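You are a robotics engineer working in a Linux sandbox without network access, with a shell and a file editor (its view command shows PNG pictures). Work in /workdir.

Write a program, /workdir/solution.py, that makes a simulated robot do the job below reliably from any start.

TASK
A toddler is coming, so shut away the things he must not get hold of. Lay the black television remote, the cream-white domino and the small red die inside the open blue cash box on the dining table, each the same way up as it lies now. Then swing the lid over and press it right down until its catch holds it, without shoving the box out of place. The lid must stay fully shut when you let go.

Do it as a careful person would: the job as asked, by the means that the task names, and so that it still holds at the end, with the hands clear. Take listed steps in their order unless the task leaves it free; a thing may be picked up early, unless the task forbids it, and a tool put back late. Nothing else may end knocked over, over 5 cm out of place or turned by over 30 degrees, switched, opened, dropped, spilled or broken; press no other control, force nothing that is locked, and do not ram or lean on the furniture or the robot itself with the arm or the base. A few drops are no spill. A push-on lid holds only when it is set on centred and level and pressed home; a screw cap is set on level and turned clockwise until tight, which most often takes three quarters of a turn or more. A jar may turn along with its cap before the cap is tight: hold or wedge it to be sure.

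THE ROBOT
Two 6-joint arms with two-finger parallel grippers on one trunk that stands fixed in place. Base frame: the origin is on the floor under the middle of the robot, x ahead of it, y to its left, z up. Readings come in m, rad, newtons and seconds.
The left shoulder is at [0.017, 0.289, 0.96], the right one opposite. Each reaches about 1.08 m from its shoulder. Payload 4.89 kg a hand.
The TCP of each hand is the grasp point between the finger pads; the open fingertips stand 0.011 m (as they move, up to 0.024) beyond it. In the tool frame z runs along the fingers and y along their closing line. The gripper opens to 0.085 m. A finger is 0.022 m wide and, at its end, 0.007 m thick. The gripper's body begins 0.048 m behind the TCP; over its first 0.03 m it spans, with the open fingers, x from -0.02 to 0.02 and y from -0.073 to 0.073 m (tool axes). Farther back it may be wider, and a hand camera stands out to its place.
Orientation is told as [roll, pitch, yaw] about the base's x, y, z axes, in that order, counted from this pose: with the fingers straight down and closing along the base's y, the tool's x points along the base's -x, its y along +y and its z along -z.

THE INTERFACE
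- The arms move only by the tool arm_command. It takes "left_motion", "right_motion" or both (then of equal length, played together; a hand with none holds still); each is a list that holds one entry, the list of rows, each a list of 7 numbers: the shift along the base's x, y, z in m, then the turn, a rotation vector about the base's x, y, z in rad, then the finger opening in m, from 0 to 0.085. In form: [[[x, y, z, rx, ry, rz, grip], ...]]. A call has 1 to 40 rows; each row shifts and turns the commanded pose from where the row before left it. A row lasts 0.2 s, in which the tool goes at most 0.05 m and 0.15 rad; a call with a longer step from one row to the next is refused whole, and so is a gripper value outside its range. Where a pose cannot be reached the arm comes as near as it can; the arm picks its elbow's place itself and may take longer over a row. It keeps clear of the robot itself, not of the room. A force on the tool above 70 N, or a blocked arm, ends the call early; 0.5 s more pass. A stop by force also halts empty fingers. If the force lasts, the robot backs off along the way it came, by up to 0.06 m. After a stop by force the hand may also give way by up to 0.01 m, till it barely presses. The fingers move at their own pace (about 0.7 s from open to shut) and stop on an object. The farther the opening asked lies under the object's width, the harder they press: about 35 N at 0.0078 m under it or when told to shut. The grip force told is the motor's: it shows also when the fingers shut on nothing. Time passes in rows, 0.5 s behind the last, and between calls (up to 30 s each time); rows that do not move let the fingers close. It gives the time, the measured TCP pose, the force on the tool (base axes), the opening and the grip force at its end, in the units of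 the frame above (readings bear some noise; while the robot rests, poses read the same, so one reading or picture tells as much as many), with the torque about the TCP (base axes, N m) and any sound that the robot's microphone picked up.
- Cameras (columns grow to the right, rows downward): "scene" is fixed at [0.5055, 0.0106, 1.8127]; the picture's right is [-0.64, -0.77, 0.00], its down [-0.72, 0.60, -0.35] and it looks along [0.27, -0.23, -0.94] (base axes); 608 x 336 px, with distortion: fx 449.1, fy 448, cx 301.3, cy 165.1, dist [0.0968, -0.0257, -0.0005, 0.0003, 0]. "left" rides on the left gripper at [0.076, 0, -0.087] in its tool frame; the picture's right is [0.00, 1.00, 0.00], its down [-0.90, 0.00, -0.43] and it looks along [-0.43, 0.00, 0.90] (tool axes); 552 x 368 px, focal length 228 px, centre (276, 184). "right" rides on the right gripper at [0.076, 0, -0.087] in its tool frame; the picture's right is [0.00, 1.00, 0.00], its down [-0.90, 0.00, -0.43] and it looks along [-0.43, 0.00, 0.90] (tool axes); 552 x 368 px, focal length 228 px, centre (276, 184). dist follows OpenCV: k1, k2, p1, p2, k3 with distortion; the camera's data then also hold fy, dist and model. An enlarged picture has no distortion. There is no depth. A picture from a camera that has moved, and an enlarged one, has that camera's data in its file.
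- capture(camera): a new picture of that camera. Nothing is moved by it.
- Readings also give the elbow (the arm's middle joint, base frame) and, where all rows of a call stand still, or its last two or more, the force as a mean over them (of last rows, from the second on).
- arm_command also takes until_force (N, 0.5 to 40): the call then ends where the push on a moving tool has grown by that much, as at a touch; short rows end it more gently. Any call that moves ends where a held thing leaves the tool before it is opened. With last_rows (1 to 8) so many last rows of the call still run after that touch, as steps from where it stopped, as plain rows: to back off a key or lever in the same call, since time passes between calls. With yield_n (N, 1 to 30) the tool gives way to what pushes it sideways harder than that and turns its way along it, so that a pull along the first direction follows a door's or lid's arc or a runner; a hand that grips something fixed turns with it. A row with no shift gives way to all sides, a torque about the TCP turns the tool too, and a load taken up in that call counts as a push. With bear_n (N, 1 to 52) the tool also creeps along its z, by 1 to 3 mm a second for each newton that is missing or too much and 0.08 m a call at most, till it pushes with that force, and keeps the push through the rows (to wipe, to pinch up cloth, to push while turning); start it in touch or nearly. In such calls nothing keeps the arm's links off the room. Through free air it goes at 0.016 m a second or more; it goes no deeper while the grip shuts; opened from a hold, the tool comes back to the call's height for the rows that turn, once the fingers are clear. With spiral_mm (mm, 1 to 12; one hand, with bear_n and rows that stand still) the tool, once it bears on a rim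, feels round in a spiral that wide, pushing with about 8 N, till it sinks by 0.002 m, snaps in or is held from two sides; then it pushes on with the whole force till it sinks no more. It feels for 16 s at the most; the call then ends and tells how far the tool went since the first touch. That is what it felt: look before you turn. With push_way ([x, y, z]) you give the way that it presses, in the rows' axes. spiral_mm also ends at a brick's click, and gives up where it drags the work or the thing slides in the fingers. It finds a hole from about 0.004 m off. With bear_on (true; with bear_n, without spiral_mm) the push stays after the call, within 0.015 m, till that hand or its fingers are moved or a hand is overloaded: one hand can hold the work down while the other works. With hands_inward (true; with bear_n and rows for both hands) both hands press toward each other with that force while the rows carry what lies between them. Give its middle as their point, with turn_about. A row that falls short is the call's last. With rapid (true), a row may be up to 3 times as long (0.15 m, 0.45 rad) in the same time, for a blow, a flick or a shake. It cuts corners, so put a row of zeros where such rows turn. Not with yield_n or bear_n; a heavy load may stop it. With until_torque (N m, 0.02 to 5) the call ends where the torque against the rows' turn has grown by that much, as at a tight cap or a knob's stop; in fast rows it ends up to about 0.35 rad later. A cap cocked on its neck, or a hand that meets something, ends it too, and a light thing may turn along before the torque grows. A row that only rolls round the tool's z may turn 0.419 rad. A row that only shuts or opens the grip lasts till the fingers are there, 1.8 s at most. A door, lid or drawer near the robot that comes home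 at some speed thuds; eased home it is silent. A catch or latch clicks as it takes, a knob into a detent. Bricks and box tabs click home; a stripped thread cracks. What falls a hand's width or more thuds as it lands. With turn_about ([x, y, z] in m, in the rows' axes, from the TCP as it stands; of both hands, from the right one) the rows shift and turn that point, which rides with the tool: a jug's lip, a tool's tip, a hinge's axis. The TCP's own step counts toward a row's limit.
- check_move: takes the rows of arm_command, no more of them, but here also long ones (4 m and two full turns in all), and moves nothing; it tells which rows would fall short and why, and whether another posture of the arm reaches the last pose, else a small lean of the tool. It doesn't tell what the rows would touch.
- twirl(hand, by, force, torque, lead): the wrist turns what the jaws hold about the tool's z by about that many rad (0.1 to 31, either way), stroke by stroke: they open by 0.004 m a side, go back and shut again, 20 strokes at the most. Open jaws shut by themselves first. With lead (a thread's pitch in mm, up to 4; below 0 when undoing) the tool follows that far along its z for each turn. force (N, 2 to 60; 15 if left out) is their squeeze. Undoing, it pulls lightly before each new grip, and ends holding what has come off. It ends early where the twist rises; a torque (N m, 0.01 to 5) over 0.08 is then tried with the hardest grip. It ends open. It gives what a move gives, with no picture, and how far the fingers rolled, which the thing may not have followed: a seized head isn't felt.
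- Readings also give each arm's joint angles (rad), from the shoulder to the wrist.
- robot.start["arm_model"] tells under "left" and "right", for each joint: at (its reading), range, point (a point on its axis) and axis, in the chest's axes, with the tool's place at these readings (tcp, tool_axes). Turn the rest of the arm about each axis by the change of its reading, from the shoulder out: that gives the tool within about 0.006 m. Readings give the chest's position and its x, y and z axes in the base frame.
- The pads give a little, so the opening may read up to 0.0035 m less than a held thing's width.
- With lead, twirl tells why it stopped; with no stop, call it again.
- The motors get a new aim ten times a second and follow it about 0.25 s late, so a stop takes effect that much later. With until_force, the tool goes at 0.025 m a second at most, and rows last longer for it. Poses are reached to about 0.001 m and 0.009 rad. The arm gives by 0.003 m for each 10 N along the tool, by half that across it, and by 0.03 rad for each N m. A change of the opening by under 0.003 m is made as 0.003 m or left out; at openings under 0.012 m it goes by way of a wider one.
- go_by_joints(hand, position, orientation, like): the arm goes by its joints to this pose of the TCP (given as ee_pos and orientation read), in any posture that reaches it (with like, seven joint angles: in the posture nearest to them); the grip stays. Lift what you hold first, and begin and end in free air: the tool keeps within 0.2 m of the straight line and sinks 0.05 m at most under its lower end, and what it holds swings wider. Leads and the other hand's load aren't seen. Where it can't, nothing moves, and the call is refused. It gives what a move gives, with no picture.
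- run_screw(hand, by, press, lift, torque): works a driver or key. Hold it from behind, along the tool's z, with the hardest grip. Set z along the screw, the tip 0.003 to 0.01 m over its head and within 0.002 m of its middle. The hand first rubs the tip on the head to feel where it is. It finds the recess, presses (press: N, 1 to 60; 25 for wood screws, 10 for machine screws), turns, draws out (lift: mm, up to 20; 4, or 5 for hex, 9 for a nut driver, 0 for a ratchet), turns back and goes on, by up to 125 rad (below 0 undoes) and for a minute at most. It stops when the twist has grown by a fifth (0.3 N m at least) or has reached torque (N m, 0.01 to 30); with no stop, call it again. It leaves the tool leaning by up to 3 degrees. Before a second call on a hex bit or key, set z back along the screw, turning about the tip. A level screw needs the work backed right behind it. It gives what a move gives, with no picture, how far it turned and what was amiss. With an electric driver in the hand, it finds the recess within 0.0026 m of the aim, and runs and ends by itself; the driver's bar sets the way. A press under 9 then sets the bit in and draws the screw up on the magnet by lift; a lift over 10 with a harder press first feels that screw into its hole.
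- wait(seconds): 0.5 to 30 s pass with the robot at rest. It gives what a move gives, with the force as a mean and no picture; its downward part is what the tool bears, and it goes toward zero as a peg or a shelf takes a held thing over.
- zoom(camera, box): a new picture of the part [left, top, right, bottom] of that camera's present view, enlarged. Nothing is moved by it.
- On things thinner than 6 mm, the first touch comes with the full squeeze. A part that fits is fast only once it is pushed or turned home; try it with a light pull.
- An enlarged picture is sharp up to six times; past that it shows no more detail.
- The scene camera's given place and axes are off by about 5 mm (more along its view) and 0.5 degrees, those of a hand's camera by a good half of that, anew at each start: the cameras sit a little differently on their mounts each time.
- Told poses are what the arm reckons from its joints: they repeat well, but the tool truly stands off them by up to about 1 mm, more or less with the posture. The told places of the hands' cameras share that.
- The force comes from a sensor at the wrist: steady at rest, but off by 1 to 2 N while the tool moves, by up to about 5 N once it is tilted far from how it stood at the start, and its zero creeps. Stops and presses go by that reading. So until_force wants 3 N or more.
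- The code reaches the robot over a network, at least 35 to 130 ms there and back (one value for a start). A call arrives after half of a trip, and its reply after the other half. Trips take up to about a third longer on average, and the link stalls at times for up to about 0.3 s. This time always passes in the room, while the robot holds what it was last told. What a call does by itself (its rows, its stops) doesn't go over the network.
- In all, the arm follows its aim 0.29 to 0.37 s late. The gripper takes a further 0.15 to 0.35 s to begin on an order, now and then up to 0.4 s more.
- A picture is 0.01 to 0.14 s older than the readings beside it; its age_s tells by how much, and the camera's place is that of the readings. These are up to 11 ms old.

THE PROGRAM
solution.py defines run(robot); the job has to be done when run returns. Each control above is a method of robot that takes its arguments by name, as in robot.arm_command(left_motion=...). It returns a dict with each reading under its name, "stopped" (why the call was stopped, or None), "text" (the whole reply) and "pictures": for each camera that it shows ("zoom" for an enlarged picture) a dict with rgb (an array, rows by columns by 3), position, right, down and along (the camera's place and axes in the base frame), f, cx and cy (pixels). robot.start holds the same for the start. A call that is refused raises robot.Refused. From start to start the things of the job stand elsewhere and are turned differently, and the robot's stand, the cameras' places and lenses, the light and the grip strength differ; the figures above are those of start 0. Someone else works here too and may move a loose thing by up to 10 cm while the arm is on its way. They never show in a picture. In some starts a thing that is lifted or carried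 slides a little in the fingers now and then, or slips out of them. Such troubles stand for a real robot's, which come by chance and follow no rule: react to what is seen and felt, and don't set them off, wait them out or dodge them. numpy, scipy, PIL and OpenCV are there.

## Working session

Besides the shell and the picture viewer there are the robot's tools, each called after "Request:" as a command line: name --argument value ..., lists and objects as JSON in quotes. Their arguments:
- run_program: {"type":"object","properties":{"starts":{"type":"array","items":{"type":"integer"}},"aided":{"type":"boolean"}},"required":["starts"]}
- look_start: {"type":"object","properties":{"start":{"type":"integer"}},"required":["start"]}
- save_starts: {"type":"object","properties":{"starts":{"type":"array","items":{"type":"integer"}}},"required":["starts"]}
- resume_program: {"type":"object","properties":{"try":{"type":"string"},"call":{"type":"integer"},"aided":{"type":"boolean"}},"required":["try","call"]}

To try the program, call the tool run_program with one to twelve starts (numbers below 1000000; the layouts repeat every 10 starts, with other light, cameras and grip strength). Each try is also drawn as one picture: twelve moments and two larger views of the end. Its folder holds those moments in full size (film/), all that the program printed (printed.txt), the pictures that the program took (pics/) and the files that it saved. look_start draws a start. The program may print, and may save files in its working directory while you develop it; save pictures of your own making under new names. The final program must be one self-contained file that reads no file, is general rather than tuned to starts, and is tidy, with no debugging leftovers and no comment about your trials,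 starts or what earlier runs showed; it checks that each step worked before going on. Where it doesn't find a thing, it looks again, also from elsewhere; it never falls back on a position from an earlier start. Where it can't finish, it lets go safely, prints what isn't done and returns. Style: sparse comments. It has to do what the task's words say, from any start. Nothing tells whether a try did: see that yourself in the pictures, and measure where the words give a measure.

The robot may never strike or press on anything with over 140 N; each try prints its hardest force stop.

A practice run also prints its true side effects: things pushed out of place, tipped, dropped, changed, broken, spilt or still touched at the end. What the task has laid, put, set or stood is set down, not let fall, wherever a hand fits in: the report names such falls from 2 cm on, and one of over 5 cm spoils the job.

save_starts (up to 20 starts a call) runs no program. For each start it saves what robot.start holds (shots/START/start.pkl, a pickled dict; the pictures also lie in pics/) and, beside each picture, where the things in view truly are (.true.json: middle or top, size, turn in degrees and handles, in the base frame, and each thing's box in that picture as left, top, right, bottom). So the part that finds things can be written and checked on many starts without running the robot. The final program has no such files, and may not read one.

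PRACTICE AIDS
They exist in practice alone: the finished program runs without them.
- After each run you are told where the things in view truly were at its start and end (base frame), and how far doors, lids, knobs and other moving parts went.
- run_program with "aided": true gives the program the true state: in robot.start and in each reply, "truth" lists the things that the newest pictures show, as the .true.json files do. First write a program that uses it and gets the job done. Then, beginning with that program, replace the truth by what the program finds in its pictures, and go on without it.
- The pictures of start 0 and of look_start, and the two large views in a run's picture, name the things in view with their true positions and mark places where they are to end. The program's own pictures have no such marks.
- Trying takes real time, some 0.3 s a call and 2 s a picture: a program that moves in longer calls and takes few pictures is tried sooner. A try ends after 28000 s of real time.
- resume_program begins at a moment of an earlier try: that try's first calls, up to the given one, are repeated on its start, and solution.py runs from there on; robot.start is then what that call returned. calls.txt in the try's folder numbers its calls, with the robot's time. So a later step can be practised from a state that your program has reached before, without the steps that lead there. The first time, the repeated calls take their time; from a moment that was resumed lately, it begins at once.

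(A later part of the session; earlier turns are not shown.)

View /workdir/v/scene0.png

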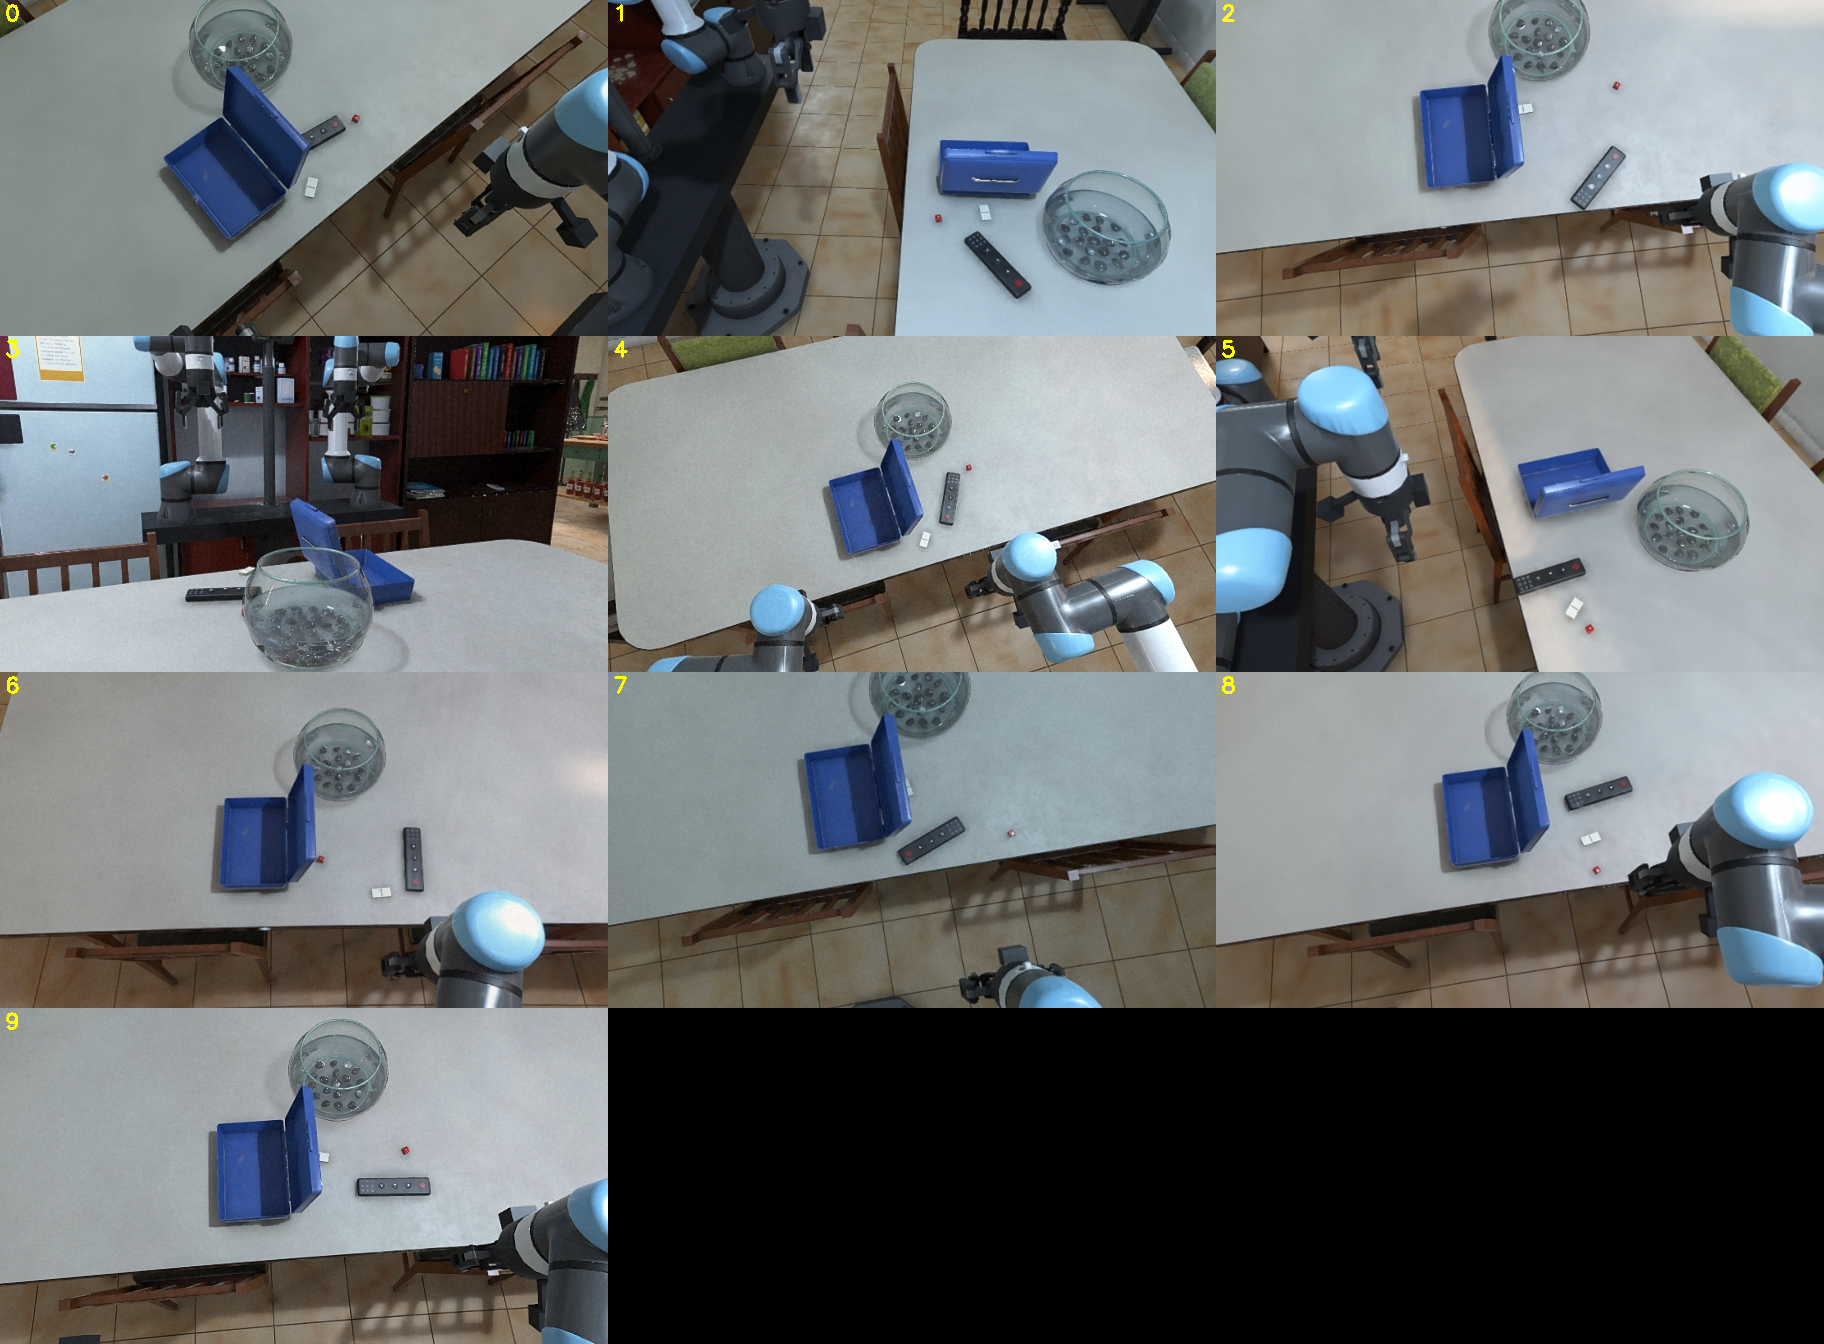

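View /workdir/v/scene1.png

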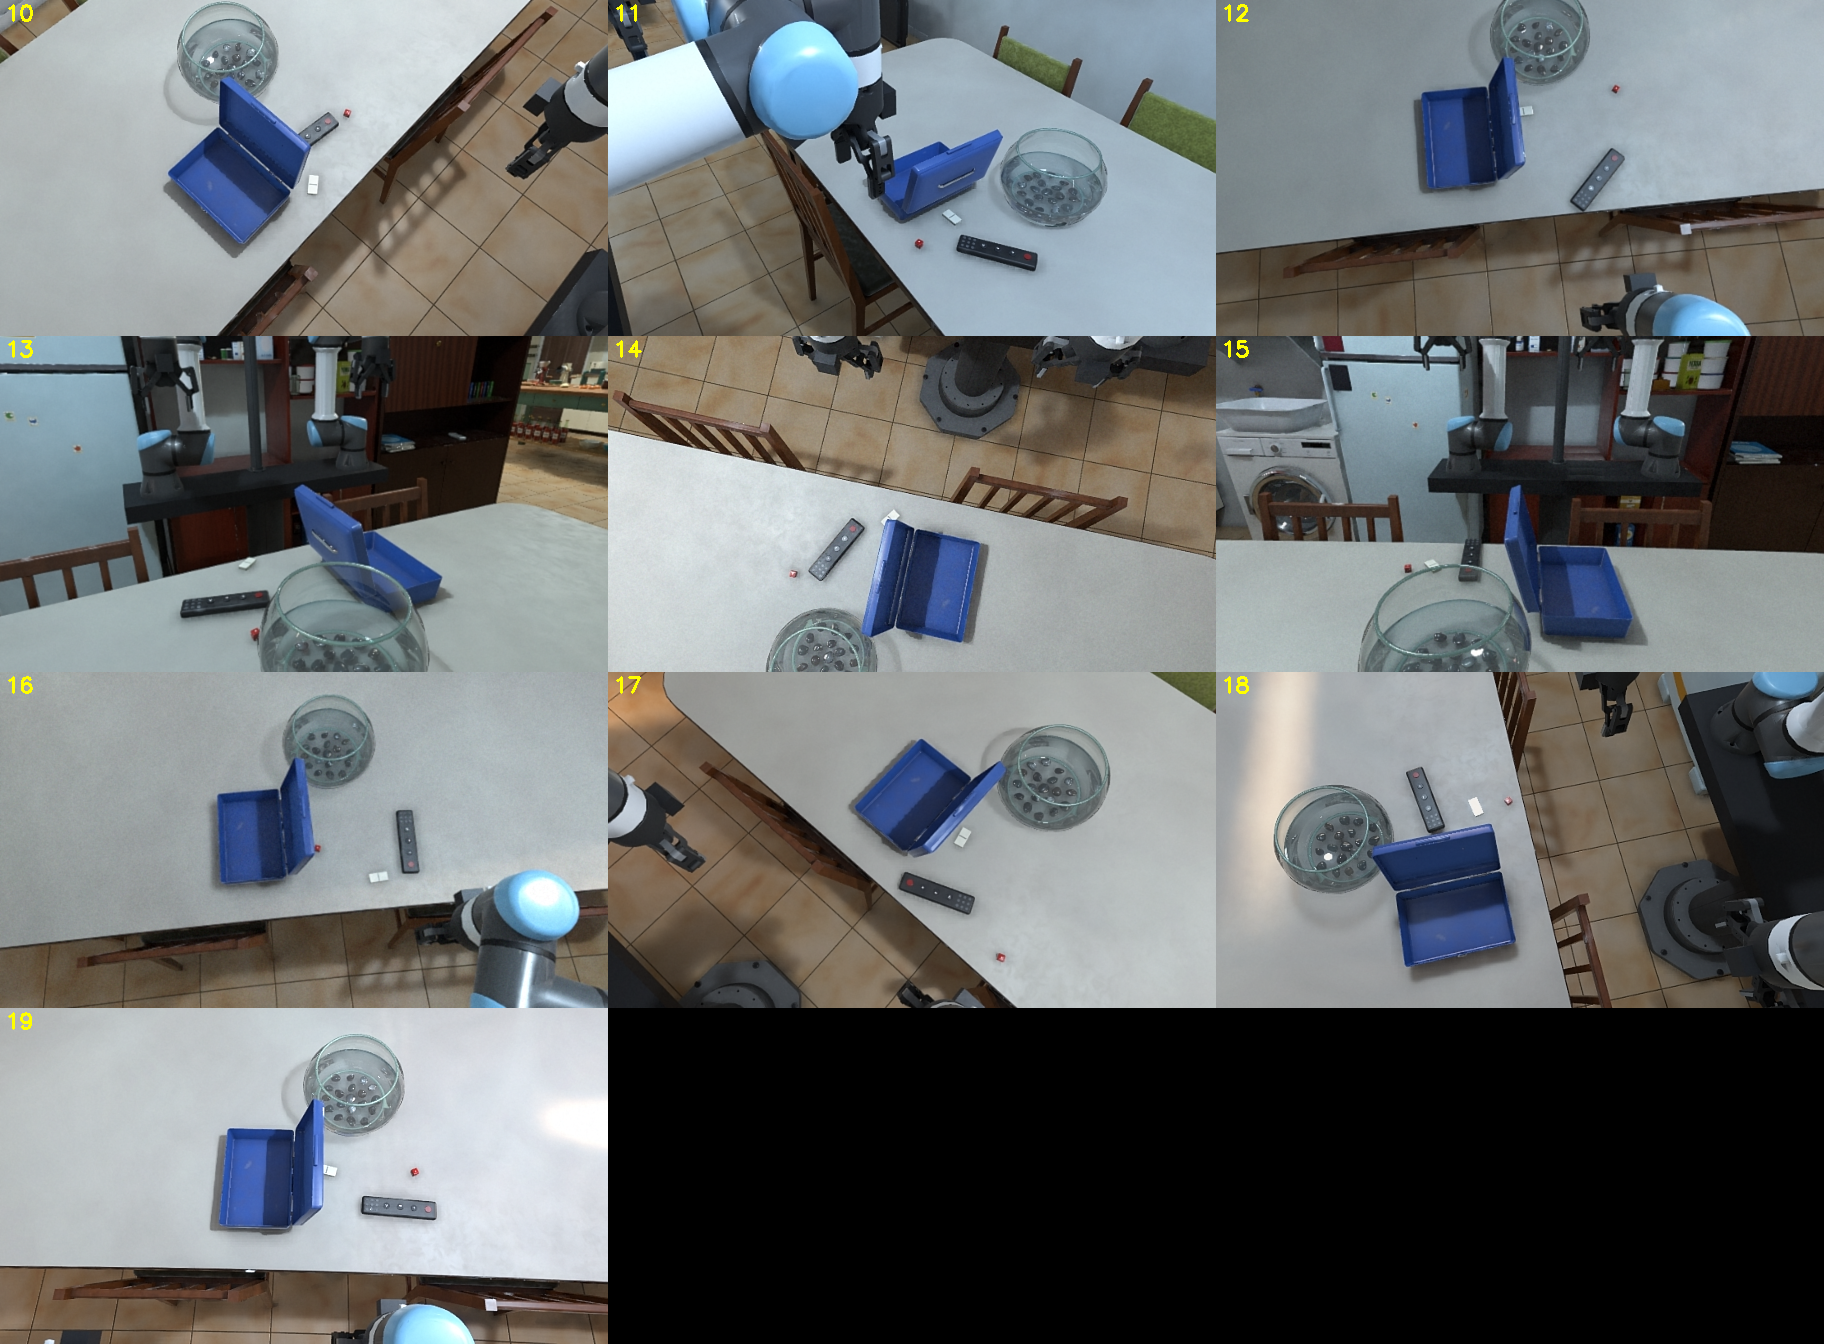

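View /workdir/v/right0.png

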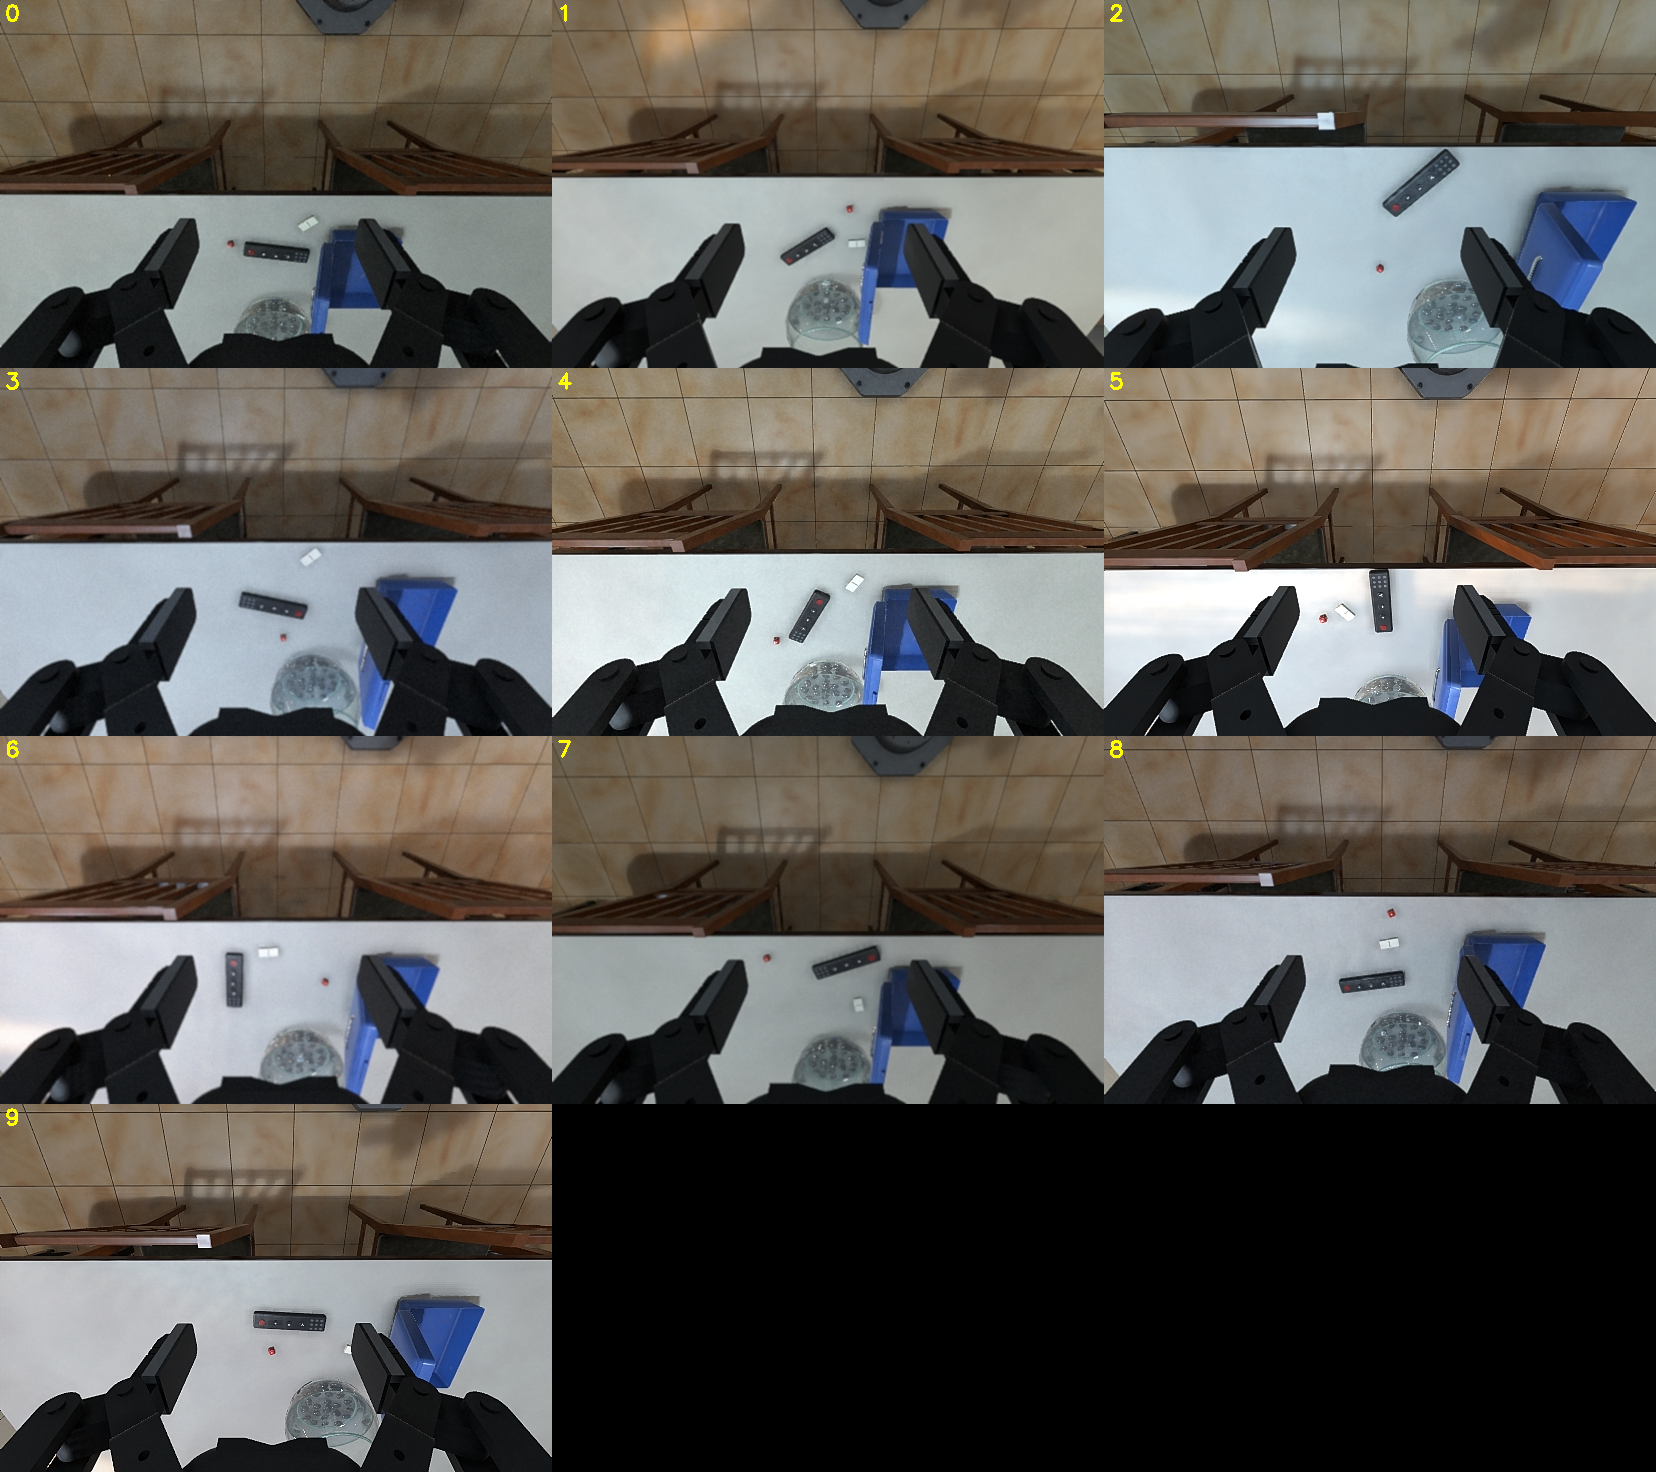

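```bash
cd /workdir; cat > common.py <<'E'
import numpy as np, cv2, pickle
from scipy.spatial.transform import Rotation as Rot
R0=np.diag([-1.,1,-1])
def rpy2R(o): return Rot.from_euler('xyz',o).as_matrix()@R0
def R2rpy(R): return Rot.from_matrix(R@R0).as_euler('xyz')
class H:
    def __init__(s,robot):
        s.r=robot; s.last=robot.start; s.g={'left':.085,'right':.085}
    def pose(s,h): return np.array(s.last[h+'_ee_pos']),rpy2R(s.last[h+'_orientation'])
    def move(s,h,p,R=None,g=None,step=.04,turn=.12,**kw):
        p0,Ra=s.pose(h)
        if R is None: R=Ra
        if g is not None: s.g[h]=g
        d=np.array(p)-p0; w=Rot.from_matrix(R@Ra.T).as_rotvec()
        n=int(max(1,np.ceil(np.linalg.norm(d)/step),np.ceil(np.linalg.norm(w)/turn)))
        rows=[[*(d/n),*(w/n),s.g[h]]]*n
        for i in range(0,n,40):
            s.last=s.r.arm_command(**{h+'_motion':[[list(map(float,r)) for r in rows[i:i+40]]]},**kw)
        return s.last
def look_R(along,yaw_hint):
    pass
E
cat > exp1.py <<'E'
def run(robot):
    h=H(robot); S={}
    def snap(name,cam,box=None):
        r=robot.zoom(camera=cam,box=box) if box else robot.capture(camera=cam)
        p=r['pictures']['zoom' if box else cam]; S[name]=p
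        print(name,list(r['pictures']),p['rgb'].shape,{k:v for k,v in p.items() if k!='rgb'})
        return r
    d=np.radians
    r=h.move('right',[0.66,-0.30,1.15],rpy2R([0,0,0]))
    print(r['text']); print(r.keys()); print(r['pictures'].keys())
    print(r.get('truth'))
    snap('a','right'); snap('az','right',[138,92,414,276]); snap('az2','right',[200,100,300,250])
    r=h.move('right',[0.62,-0.14,1.0],rpy2R([0,d(-45),0]))
    snap('b','right'); snap('bz','right',[138,20,414,204])
    r=h.move('right',[0.66,-0.30,1.15],rpy2R([0,0,0]))
    r=h.move('right',[0.85,-0.40,0.95],rpy2R([0,d(-35),d(90)]))
    print(r['text'])
    snap('c','right'); snap('cz','right',[138,20,414,204])
    r=h.move('right',[0.75,-0.40,1.05],rpy2R([0,d(0),d(90)]))
    snap('s1','scene')
    r=h.move('right',[0.6,-0.30,1.15],rpy2R([0,d(0),d(0)]))
    r=h.move('left',[0.6,0.2,1.15],rpy2R([0,d(0),d(0)]))
    r=h.move('left',[0.82,0.2,0.98],rpy2R([0,d(-25),d(-70)]))
    print(r['text'])
    snap('d','left'); snap('dz','left',[138,20,414,204])
    r=h.move('left',[0.6,0.2,1.15],rpy2R([0,d(0),d(0)]))
    r=h.move('left',[0.6,0.0,1.15],rpy2R([0,d(-65),d(-90)]))
    print(r['text'])
    snap('e','left'); snap('ez','left',[138,0,414,184])
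    r=h.move('right',[0.6,-0.22,1.15],rpy2R([0,d(0),d(90)]))
    snap('f','left'); S['fr']=r
    r=h.move('right',[0.6,-0.22,1.15],rpy2R([0,d(0),d(90)]),g=0.03)
    r=robot.wait(seconds=1)
    snap('g','left'); S['gr']=r
    print(robot.check_move(right_motion=[[[0.4,0,0,0,0,0,0.03]]]))
    pickle.dump(S,open('S.pkl','wb'))
E
cat common.py exp1.py > solution.py
```

```text
(no output)
```

Request:
run_program --starts '[1]' --aided true

```text
start 1: the program ran to its end; ended at 34 s after 28 calls; force stops 0; side effects: none; picture: runs/002_start1/film.png
truly, at the start (base frame, m): television remote middle [0.884, -0.318, 0.799], turned -53.0 degrees; cash box top [0.88, -0.03, 0.794], turned 180.0 degrees; domino middle [0.872, -0.171, 0.794], turned -85.0 degrees; dice middle [0.752, -0.197, 0.798], turned 18.0 degrees; cash box lid middle [0.88, -0.16, 0.924], turned to 105.0 degrees (shut 0.0, open 105.0)
truly, at the end (base frame, m): television remote middle [0.884, -0.318, 0.799], turned -53.0 degrees; cash box top [0.88, -0.03, 0.794], turned 180.0 degrees; domino middle [0.872, -0.171, 0.794], turned -85.0 degrees; dice middle [0.752, -0.197, 0.798], turned 18.0 degrees; cash box lid middle [0.88, -0.16, 0.924], turned to 105.0 degrees (shut 0.0, open 105.0); television remote volume key middle [0.865, -0.294, 0.81], slid to -0.0 (shut 0.0, open 0.002); cash box middle [0.88, -0.03, 0.816], turned 180.0 degrees
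truly, parts that move: cash box lid turns from 0 (shut) to 105 (open) degrees: 105 at the start, 105 to 105 on the way, 105 at the end; television remote volume key slides from 0 (shut) to 2 (open) mm: -0 at the start, -0 to -0 on the way, -0 at the end; television remote channel down key slides from 0 (shut) to 2 (open) mm: -0 at the start, -0 to -0 on the way, -0 at the end; television remote channel up key slides from 0 (shut) to 2 (open) mm: -0 at the start, -0 to -0 on the way, -0 at the end; television remote power key slides from 0 (shut) to 2 (open) mm: -0 at the start, -0 to -0 on the way, -0 at the end
t axes: [[1.0, 0.0, 0.0], [0.0, 1.0, 0.0], [0.0, 0.0, 1.0]]
e ['left'] (368, 552, 3) {'position': array([0.6004, 0.1092, 1.1171]), 'right': array([ 1.0e+00,  5.0e-04, -1.3e-03]), 'down': array([0.0013, 0.0117, 0.9999]), 'along': array([ 5.000e-04, -9.999e-01,  1.170e-02]), 'f': 228.2, 'cx': 276.0, 'cy': 184.0, 'age_s': 0.041}
ez ['zoom'] (368, 552, 3) {'position': array([0.6004, 0.1092, 1.1171]), 'right': array([ 1.e+00,  3.e-04, -9.e-04]), 'down': array([9.000e-04, 1.190e-02, 9.999e-01]), 'along': array([ 3.000e-04, -9.999e-01,  1.190e-02]), 'f': 456.4, 'cx': 276.0, 'cy': 368.0, 'age_s': 0.024}
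f ['left'] (368, 552, 3) {'position': array([0.6003, 0.1094, 1.117 ]), 'right': array([ 1.0e+00,  8.0e-04, -1.4e-03]), 'down': array([0.0014, 0.0118, 0.9999]), 'along': array([ 8.000e-04, -9.999e-01,  1.180e-02]), 'f': 228.2, 'cx': 276.0, 'cy': 184.0, 'age_s': 0.043}
g ['left'] (368, 552, 3) {'position': array([0.6004, 0.1094, 1.117 ]), 'right': array([ 1.0e+00,  8.0e-04, -1.4e-03]), 'down': array([0.0014, 0.0117, 0.9999]), 'along': array([ 8.000e-04, -9.999e-01,  1.170e-02]), 'f': 228.2, 'cx': 276.0, 'cy': 184.0, 'age_s': 0.036}
{'stopped': None, 'text': 'right hand would fall short: row 1 (row 1: joint 3 at its end (1 is at the shoulder); short by 0.159 m and 0.0 rad; no clear posture reaches the last pose from here)', 'right hand would fall short': 'row 1 (row 1: joint 3 at its end (1 is at the shoulder); short by 0.159 m and 0.0 rad; no clear posture reaches the last pose from here)', 'truth': [{'name': 'television remote', 'centre': [0.884, -0.318, 0.799], 'size': [0.18, 0.046, 0.018], 'yaw': -53.0, 'tilt': 0, 'foot_top_z': [0.79, 0.808]}, {'name': 'domino', 'centre': [0.872, -0.171, 0.794], 'size': [0.048, 0.024, 0.009], 'yaw': -85.0, 'tilt': 0, 'foot_top_z': [0.79, 0.799]}, {'name': 'dice', 'centre': [0.752, -0.197, 0.798], 'size': [0.016, 0.016, 0.016], 'yaw': 18.0, 'tilt': 0, 'foot_top_z': [0.79, 0.806]}, {'name': 'cash box lid', 'centre': [0.88, -0.16, 0.924], 'handles': [[0.88, -0.167, 1.01]], 'moves': 'turns', 'axis': [1.0, 0.0, 0.0], 'pivot': [0.88, -0.116, 0.844], 'now': 105.0, 'shut_open': [0.0, 105.0]}, {'name': 'television remote volume key', 'centre': [0.865, -0.294, 0.81], 'handles': [[0.865, -0.294, 0.811]], 'moves': 'slides', 'axis': [0.0, 0.0, -1.0], 'now': -0.0, 'shut_open': [0.0, 0.002]}, {'name': 'cash box', 'centre': [0.88, -0.03, 0.816], 'size':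 [0.25, 0.168, 0.053], 'yaw': 180.0, 'tilt': 0, 'foot_top_z': [0.79, 0.843]}], 'pictures': {}}
```

```bash
cd /workdir; ls runs/002_start1 runs/002_start1/pics; cat runs/002_start1/calls.txt | cut -c1-200 | head -12; head -c 3500 runs/002_start1/printed.txt; python3 - <<'E'
import pickle,cv2,numpy as np
S=pickle.load(open('runs/002_start1/S.pkl','rb'))
ims=[]
for k in ['az','bz','cz','dz','f','g']:
    im=S[k]['rgb'][:,:,::-1].copy(); print(k,im.shape); im=cv2.resize(im,(552,368)); cv2.putText(im,k,(5,20),0,.7,(0,255,255),2); ims.append(im)
cv2.imwrite('v/m.png',np.vstack([np.hstack(ims[:3]),np.hstack(ims[3:])]))
E
```

```text
runs/002_start1:
S.pkl
calls.txt
film
film.png
pics
printed.txt
solution.py

runs/002_start1/pics:
000_left.json
000_left.png
000_right.json
000_right.png
000_scene.json
000_scene.png
002_right.json
002_right.png
003_zoom.json
003_zoom.png
004_zoom.json
004_zoom.png
006_right.json
006_right.png
007_zoom.json
007_zoom.png
011_right.json
011_right.png
012_zoom.json
012_zoom.png
015_scene.json
015_scene.png
020_left.json
020_left.png
021_zoom.json
021_zoom.png
025_left.json
025_left.png
026_zoom.json
026_zoom.png
029_left.json
029_left.png
032_left.json
032_left.png
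1 1.7 s arm_command
2 1.8 s capture
3 1.8 s zoom
4 1.9 s zoom
5 4.0 s arm_command
6 4.0 s capture
7 4.1 s zoom
8 6.2 s arm_command
9 9.7 s arm_command
10 9.8 s capture
11 9.8 s zoom
12 11.8 s arm_command
clock: 1.7
left_ee_pos: [0.3721, 0.1105, 1.2574]
left_orientation: [0.0, 0.0, -0.002]
left_ft_force: [-0.1, 0.0, 0.0]
left_moment: [0.0, -0.02, 0.01]
left_grip_width: 0.0852
left_grasp_force: 0.1
left_joint angles: [0.471, -0.131, 0.0, 1.396, 1.265, 1.571, 0.469]
left_elbow: [0.007, 0.4391, 1.3811]
right_ee_pos: [0.6605, -0.2998, 1.1496]
right_orientation: [0.0, 0.002, -0.002]
right_ft_force: [-0.2, -0.2, -0.1]
right_moment: [0.02, -0.03, 0.0]
right_grip_width: 0.0852
right_grasp_force: 0.1
right_joint angles: [-0.023, 0.253, 0.0, 1.265, 1.518, 1.571, -0.023]
right_elbow: [0.166, -0.4149, 1.371]
right joints allow a turn about the tool's z of: [2.967, -2.967]
chest position: [0.0001, -0.0001, 0.9599]
chest axes: [[1.0, 0.0, -0.0001], [0.0, 1.0, 0.0], [0.0001, 0.0, 1.0]]
dict_keys(['stopped', 'text', 'clock', 'left_ee_pos', 'left_orientation', 'left_ft_force', 'left_moment', 'left_grip_width', 'left_grasp_force', 'left_joint angles', 'left_elbow', 'right_ee_pos', 'right_orientation', 'right_ft_force', 'right_moment', 'right_grip_width', 'right_grasp_force', 'right_joint angles', 'right_elbow', "right joints allow a turn about the tool's z of", 'chest position', 'chest axes', 'truth', 'pictures'])
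dict_keys([])
[{'name': 'television remote', 'centre': [0.884, -0.318, 0.799], 'size': [0.18, 0.046, 0.018], 'yaw': -53.0, 'tilt': 0, 'foot_top_z': [0.79, 0.808]}, {'name': 'cash box', 'top': [0.88, -0.03, 0.794], 'size': [0.229, 0.147], 'yaw': 180.0}, {'name': 'domino', 'centre': [0.872, -0.171, 0.794], 'size': [0.048, 0.024, 0.009], 'yaw': -85.0, 'tilt': 0, 'foot_top_z': [0.79, 0.799]}, {'name': 'dice', 'centre': [0.752, -0.197, 0.798], 'size': [0.016, 0.016, 0.016], 'yaw': 18.0, 'tilt': 0, 'foot_top_z': [0.79, 0.806]}, {'name': 'cash box lid', 'centre': [0.88, -0.16, 0.924], 'handles': [[0.88, -0.167, 1.01]], 'moves': 'turns', 'axis': [1.0, 0.0, 0.0], 'pivot': [0.88, -0.116, 0.844], 'now': 105.0, 'shut_open': [0.0, 105.0]}, {'name': 'television remote volume key', 'centre': [0.865, -0.294, 0.81], 'handles': [[0.865, -0.294, 0.811]], 'moves': 'slides', 'axis': [0.0, 0.0, -1.0], 'now': -0.0, 'shut_open': [0.0, 0.002]}, {'name': 'television remote channel down key', 'centre': [0.885, -0.32, 0.81], 'handles': [[0.885, -0.32, 0.811]], 'moves': 'slides', 'axis': [0.0, 0.0, -1.0], 'now': -0.0, 'shut_open': [0.0, 0.002]}, {'name': 'television remote channel up key', 'centre': [0.905, -0.346, 0.81], 'handles': [[0.905, -0.346, 0.811]], 'moves': 'slides', 'axis': [0.0, 0.0, -1.0], 'now': -0.0, 'shut_open': [0.0, 0.002]}, {'name': 'television remote power key', 'centre': [0.925, -0.373, 0.81], 'handles': [[0.925, -0.373, 0.811]], 'moves': 'slides', 'axis': [0.0, 0.0, -1.0], 'now': -0.0, 'shut_open': [0.0, 0.002]}]
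a ['right'] (368, 552, 3) {'position': array([ 0.5849, -0.301 ,  1.2362]), 'right': array([-3.e-04,  1.e+00, -2.e-04]), 'down': array([9.035e-01, 3.000e-04, 4.287e-01]), 'along': array([ 0.4287, -0.    , -0.9035]), 'f': 228.2, 'cx': 276.0, 'cy': 184.0, 'age_s': 0.043}
az ['zoom'] (368, 552, 3) {'position': array([ 0.5848, -0.301 ,  1.2361]), 'right': array([-2.e-04,  1.e+00, -3.e-04]), 'down': array([9.034e-01, 3.000e-04, 4.289e-01]), 'along': array([ 4.289e-01, -1.000e-04, -9.034e-01]), 'f': 456.4, 'cx': 276.0, 'cy': 184.0, 'age_s': 0.027}
az2 ['zoom'] (368, 552, 3) {'position': array([ 0.5847, -0.301 ,  1.2361]), 'right': array([-2.e-04,  1.e+00, -3.e-04]), 'down': array([9.032e-01, 4.000e-04, 4.293e-01]), 'along': array([ 4.293e-01, -1.000eaz (368, 552, 3)
bz (368, 552, 3)
cz (368, 552, 3)
dz (368, 552, 3)
f (368, 552, 3)
g (368, 552, 3)
```

View /workdir/v/m.png

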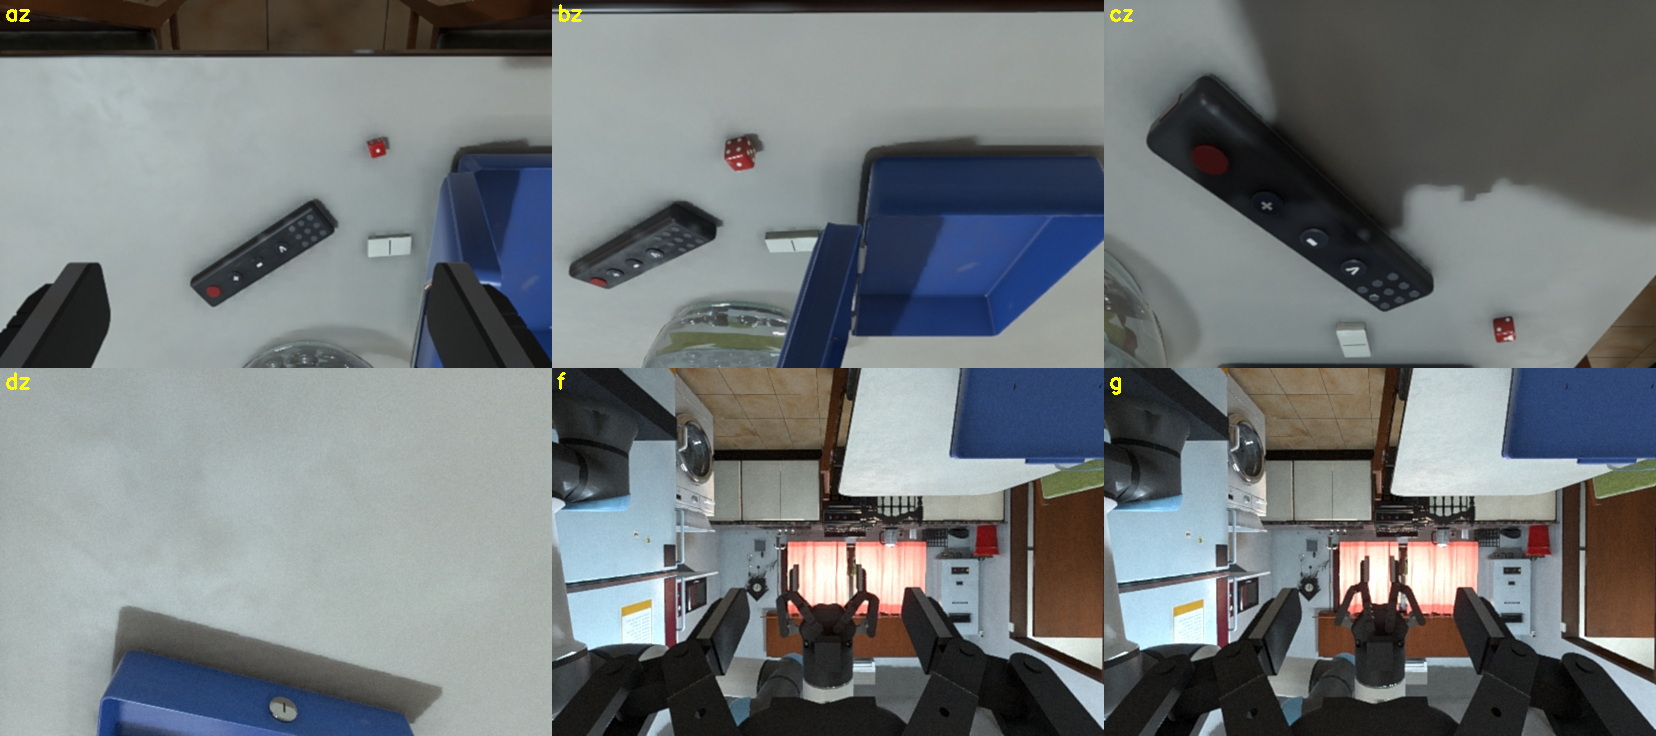

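```bash
cd /workdir; cat > exp2.py <<'E'
def run(robot):
    h=H(robot); S={}
    def snap(name,cam,box=None):
        r=robot.zoom(camera=cam,box=box) if box else robot.capture(camera=cam)
        p=r['pictures']['zoom' if box else cam]; S[name]=dict(p,rp=h.last['right_ee_pos'],ro=h.last['right_orientation'],w=h.last['right_grip_width'],q=h.last['right_joint angles'])
        return r
    d=np.radians
    h.move('left',[0.55,0.2,1.2],rpy2R([0,d(0),d(0)]))
    h.move('left',[0.55,0.1,1.3],rpy2R([0,d(-65),d(-90)]))
    h.move('right',[0.55,-0.2,1.15],rpy2R([0,d(0),d(90)]))
    for g in (0.085,0.055,0.03,0.0):
        h.move('right',[0.55,-0.2,1.15],rpy2R([0,d(0),d(90)]),g=g); h.last=robot.wait(seconds=1)
        snap(f'front{g}','left',[186,100,366,220])
    snap('frontw','left')
    h.move('right',[0.55,-0.2,1.15],rpy2R([0,d(0),d(0)]),g=0.085)
    snap('side','left',[186,100,366,220]); snap('sidew','left')
    h.move('right',[0.55,-0.4,1.2],rpy2R([0,d(0),d(0)]),g=0.085)
    h.move('left',[0.55,0.2,1.2],rpy2R([0,d(0),d(0)]))
    h.move('left',[0.8,0.22,1.02],rpy2R([0,d(-45),d(-80)]))
    snap('d','left')
    h.move('left',[0.55,0.2,1.2],rpy2R([0,d(0),d(0)]))
    h.move('right',[0.60,-0.16,1.12],rpy2R([0,d(-50),d(0)]))
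    snap('b','right');snap('bz','right',[186,60,366,180]);snap('bz2','right',[186,140,366,260])
    h.move('right',[0.62,-0.2,1.02],rpy2R([0,d(-60),d(0)]))
    snap('b2','right')
    h.move('right',[0.6,-0.3,1.15],rpy2R([0,d(0),d(0)]))
    h.move('right',[0.85,-0.42,0.97],rpy2R([0,d(-50),d(85)]))
    snap('c','right')
    h.move('right',[0.75,-0.35,1.15],rpy2R([0,d(-10),d(30)]))
    h.move('right',[0.80,-0.05,1.12],rpy2R([0,d(-10),d(0)]))
    snap('t','right')
    print(h.last['text'])
    pickle.dump(S,open('S.pkl','wb'))
E
cat common.py exp2.py > solution.py
```

```text
(no output)
```

Request:
run_program --starts '[1]'

```text
start 1: the program ran to its end; ended at 54 s after 36 calls; force stops 0; side effects: none; picture: runs/003_start1/film.png
truly, at the start (base frame, m): television remote middle [0.884, -0.318, 0.799], turned -53.0 degrees; cash box top [0.88, -0.03, 0.794], turned 180.0 degrees; domino middle [0.872, -0.171, 0.794], turned -85.0 degrees; dice middle [0.752, -0.197, 0.798], turned 18.0 degrees; cash box lid middle [0.88, -0.16, 0.924], turned to 105.0 degrees (shut 0.0, open 105.0)
truly, at the end (base frame, m): television remote middle [0.884, -0.318, 0.799], turned -53.0 degrees; cash box top [0.88, -0.03, 0.794], turned 180.0 degrees; domino middle [0.872, -0.171, 0.794], turned -85.0 degrees; dice middle [0.752, -0.197, 0.798], turned 18.0 degrees; cash box lid middle [0.88, -0.16, 0.924], turned to 105.0 degrees (shut 0.0, open 105.0); cash box middle [0.88, -0.03, 0.816], turned 180.0 degrees; television remote volume key middle [0.865, -0.294, 0.81], slid to -0.0 (shut 0.0, open 0.002); television remote channel down key middle [0.885, -0.32, 0.81], slid to -0.0 (shut 0.0, open 0.002); television remote channel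 up key middle [0.905, -0.346, 0.81], slid to -0.0 (shut 0.0, open 0.002)
truly, parts that move: cash box lid turns from 0 (shut) to 105 (open) degrees: 105 at the start, 105 to 105 on the way, 105 at the end; television remote volume key slides from 0 (shut) to 2 (open) mm: -0 at the start, -0 to -0 on the way, -0 at the end; television remote channel down key slides from 0 (shut) to 2 (open) mm: -0 at the start, -0 to -0 on the way, -0 at the end; television remote channel up key slides from 0 (shut) to 2 (open) mm: -0 at the start, -0 to -0 on the way, -0 at the end; television remote power key slides from 0 (shut) to 2 (open) mm: -0 at the start, -0 to -0 on the way, -0 at the end
clock: 53.8
left_ee_pos: [0.55, 0.2001, 1.201]
left_orientation: [0.0, -0.002, -0.005]
left_ft_force: [0.0, 0.1, 0.0]
left_moment: [-0.03, 0.0, 0.01]
left_grip_width: 0.0852
left_grasp_force: 0.0
left_joint angles: [0.171, 0.075, 0.0, 1.344, 1.421, 1.571, 0.166]
left_elbow: [0.0909, 0.4079, 1.3838]
right_ee_pos: [0.8006, -0.05, 1.1184]
right_orientation: [-0.005, -0.169, 0.0]
right_ft_force: [0.6, -0.6, 0.1]
right_moment: [0.1, 0.07, 0.01]
right_grip_width: 0.0852
right_grasp_force: 0.0
right_joint angles: [0.318, 0.777, 0.0, 0.595, 1.531, 1.628, 0.312]
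right_elbow: [0.341, -0.3199, 1.263]
right joints allow a turn about the tool's z of: [2.618, -3.316]
chest position: [-0.0, -0.0001, 0.9599]
chest axes: [[1.0, 0.0002, 0.0], [-0.0002, 1.0, 0.0], [0.0, 0.0, 1.0]]
```

```bash
cd /workdir; cat > g1.py <<'E'
import pickle,cv2,numpy as np
from common import *
S=pickle.load(open('runs/003_start1/S.pkl','rb'))
def proj(p,P):
    d=np.atleast_2d(P)-p['position']; z=d@p['along']
    return np.c_[p['cx']+p['f']*(d@p['right'])/z,p['cy']+p['f']*(d@p['down'])/z]
ims=[]
for k,ax in [('front0.085',1),('front0.055',1),('front0.03',1),('front0.0',1),('side',0),('sidew',0)]:
    p=S[k]; R=rpy2R(p['ro']); t=np.array(p['rp'])
    sc=2000; us=np.arange(-0.13,0.13,1/sc); zs=np.arange(-0.26,0.04,1/sc)
    U,Z=np.meshgrid(us,zs)
    P=t+U.reshape(-1,1)*R[:,ax]+Z.reshape(-1,1)*R[:,2]
    uv=proj(p,P).astype(np.float32).reshape(*U.shape,2)
    im=cv2.remap(p['rgb'][:,:,::-1].copy(),uv[...,0],uv[...,1],cv2.INTER_LINEAR)
    im=(255*(im/255.)**0.5).astype(np.uint8)
    for u in np.arange(-0.12,0.121,0.02):
        x=int((u+0.13)*sc); cv2.line(im,(x,0),(x,599),(0,255,0) if abs(u)>1e-6 else (0,0,255),1); cv2.putText(im,f'{u*1000:.0f}',(x-10,595),0,.35,(0,0,255),1)
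    for z in np.arange(-0.26,0.04,0.02):
        y=int((z+0.26)*sc); cv2.line(im,(0,y),(519,y),(0,255,0) if abs(z)>1e-6 else (0,0,255),1); cv2.putText(im,f'{z*1000:.0f}',(0,y),0,.35,(0,0,255),1)
    cv2.putText(im,k+' %.4f'%p['w'],(50,20),0,.6,(0,0,255),2); ims.append(im[:600,:520]); print(p['position'],p['along'])
cv2.imwrite('v/m.png',np.vstack([np.hstack(ims[:3]),np.hstack(ims[3:])]))
E
python3 g1.py
```

```text
[0.5495 0.2101 1.2672] [ 0.0097 -0.9999  0.0147]
[0.5495 0.2101 1.2672] [ 0.0096 -0.9999  0.0147]
[0.5495 0.2101 1.2672] [ 0.0097 -0.9999  0.0147]
[0.5495 0.2101 1.2672] [ 0.0097 -0.9999  0.0147]
[0.5495 0.2101 1.2672] [ 0.0097 -0.9999  0.0147]
[0.5495 0.2101 1.2672] [ 0.0097 -0.9999  0.0148]
```

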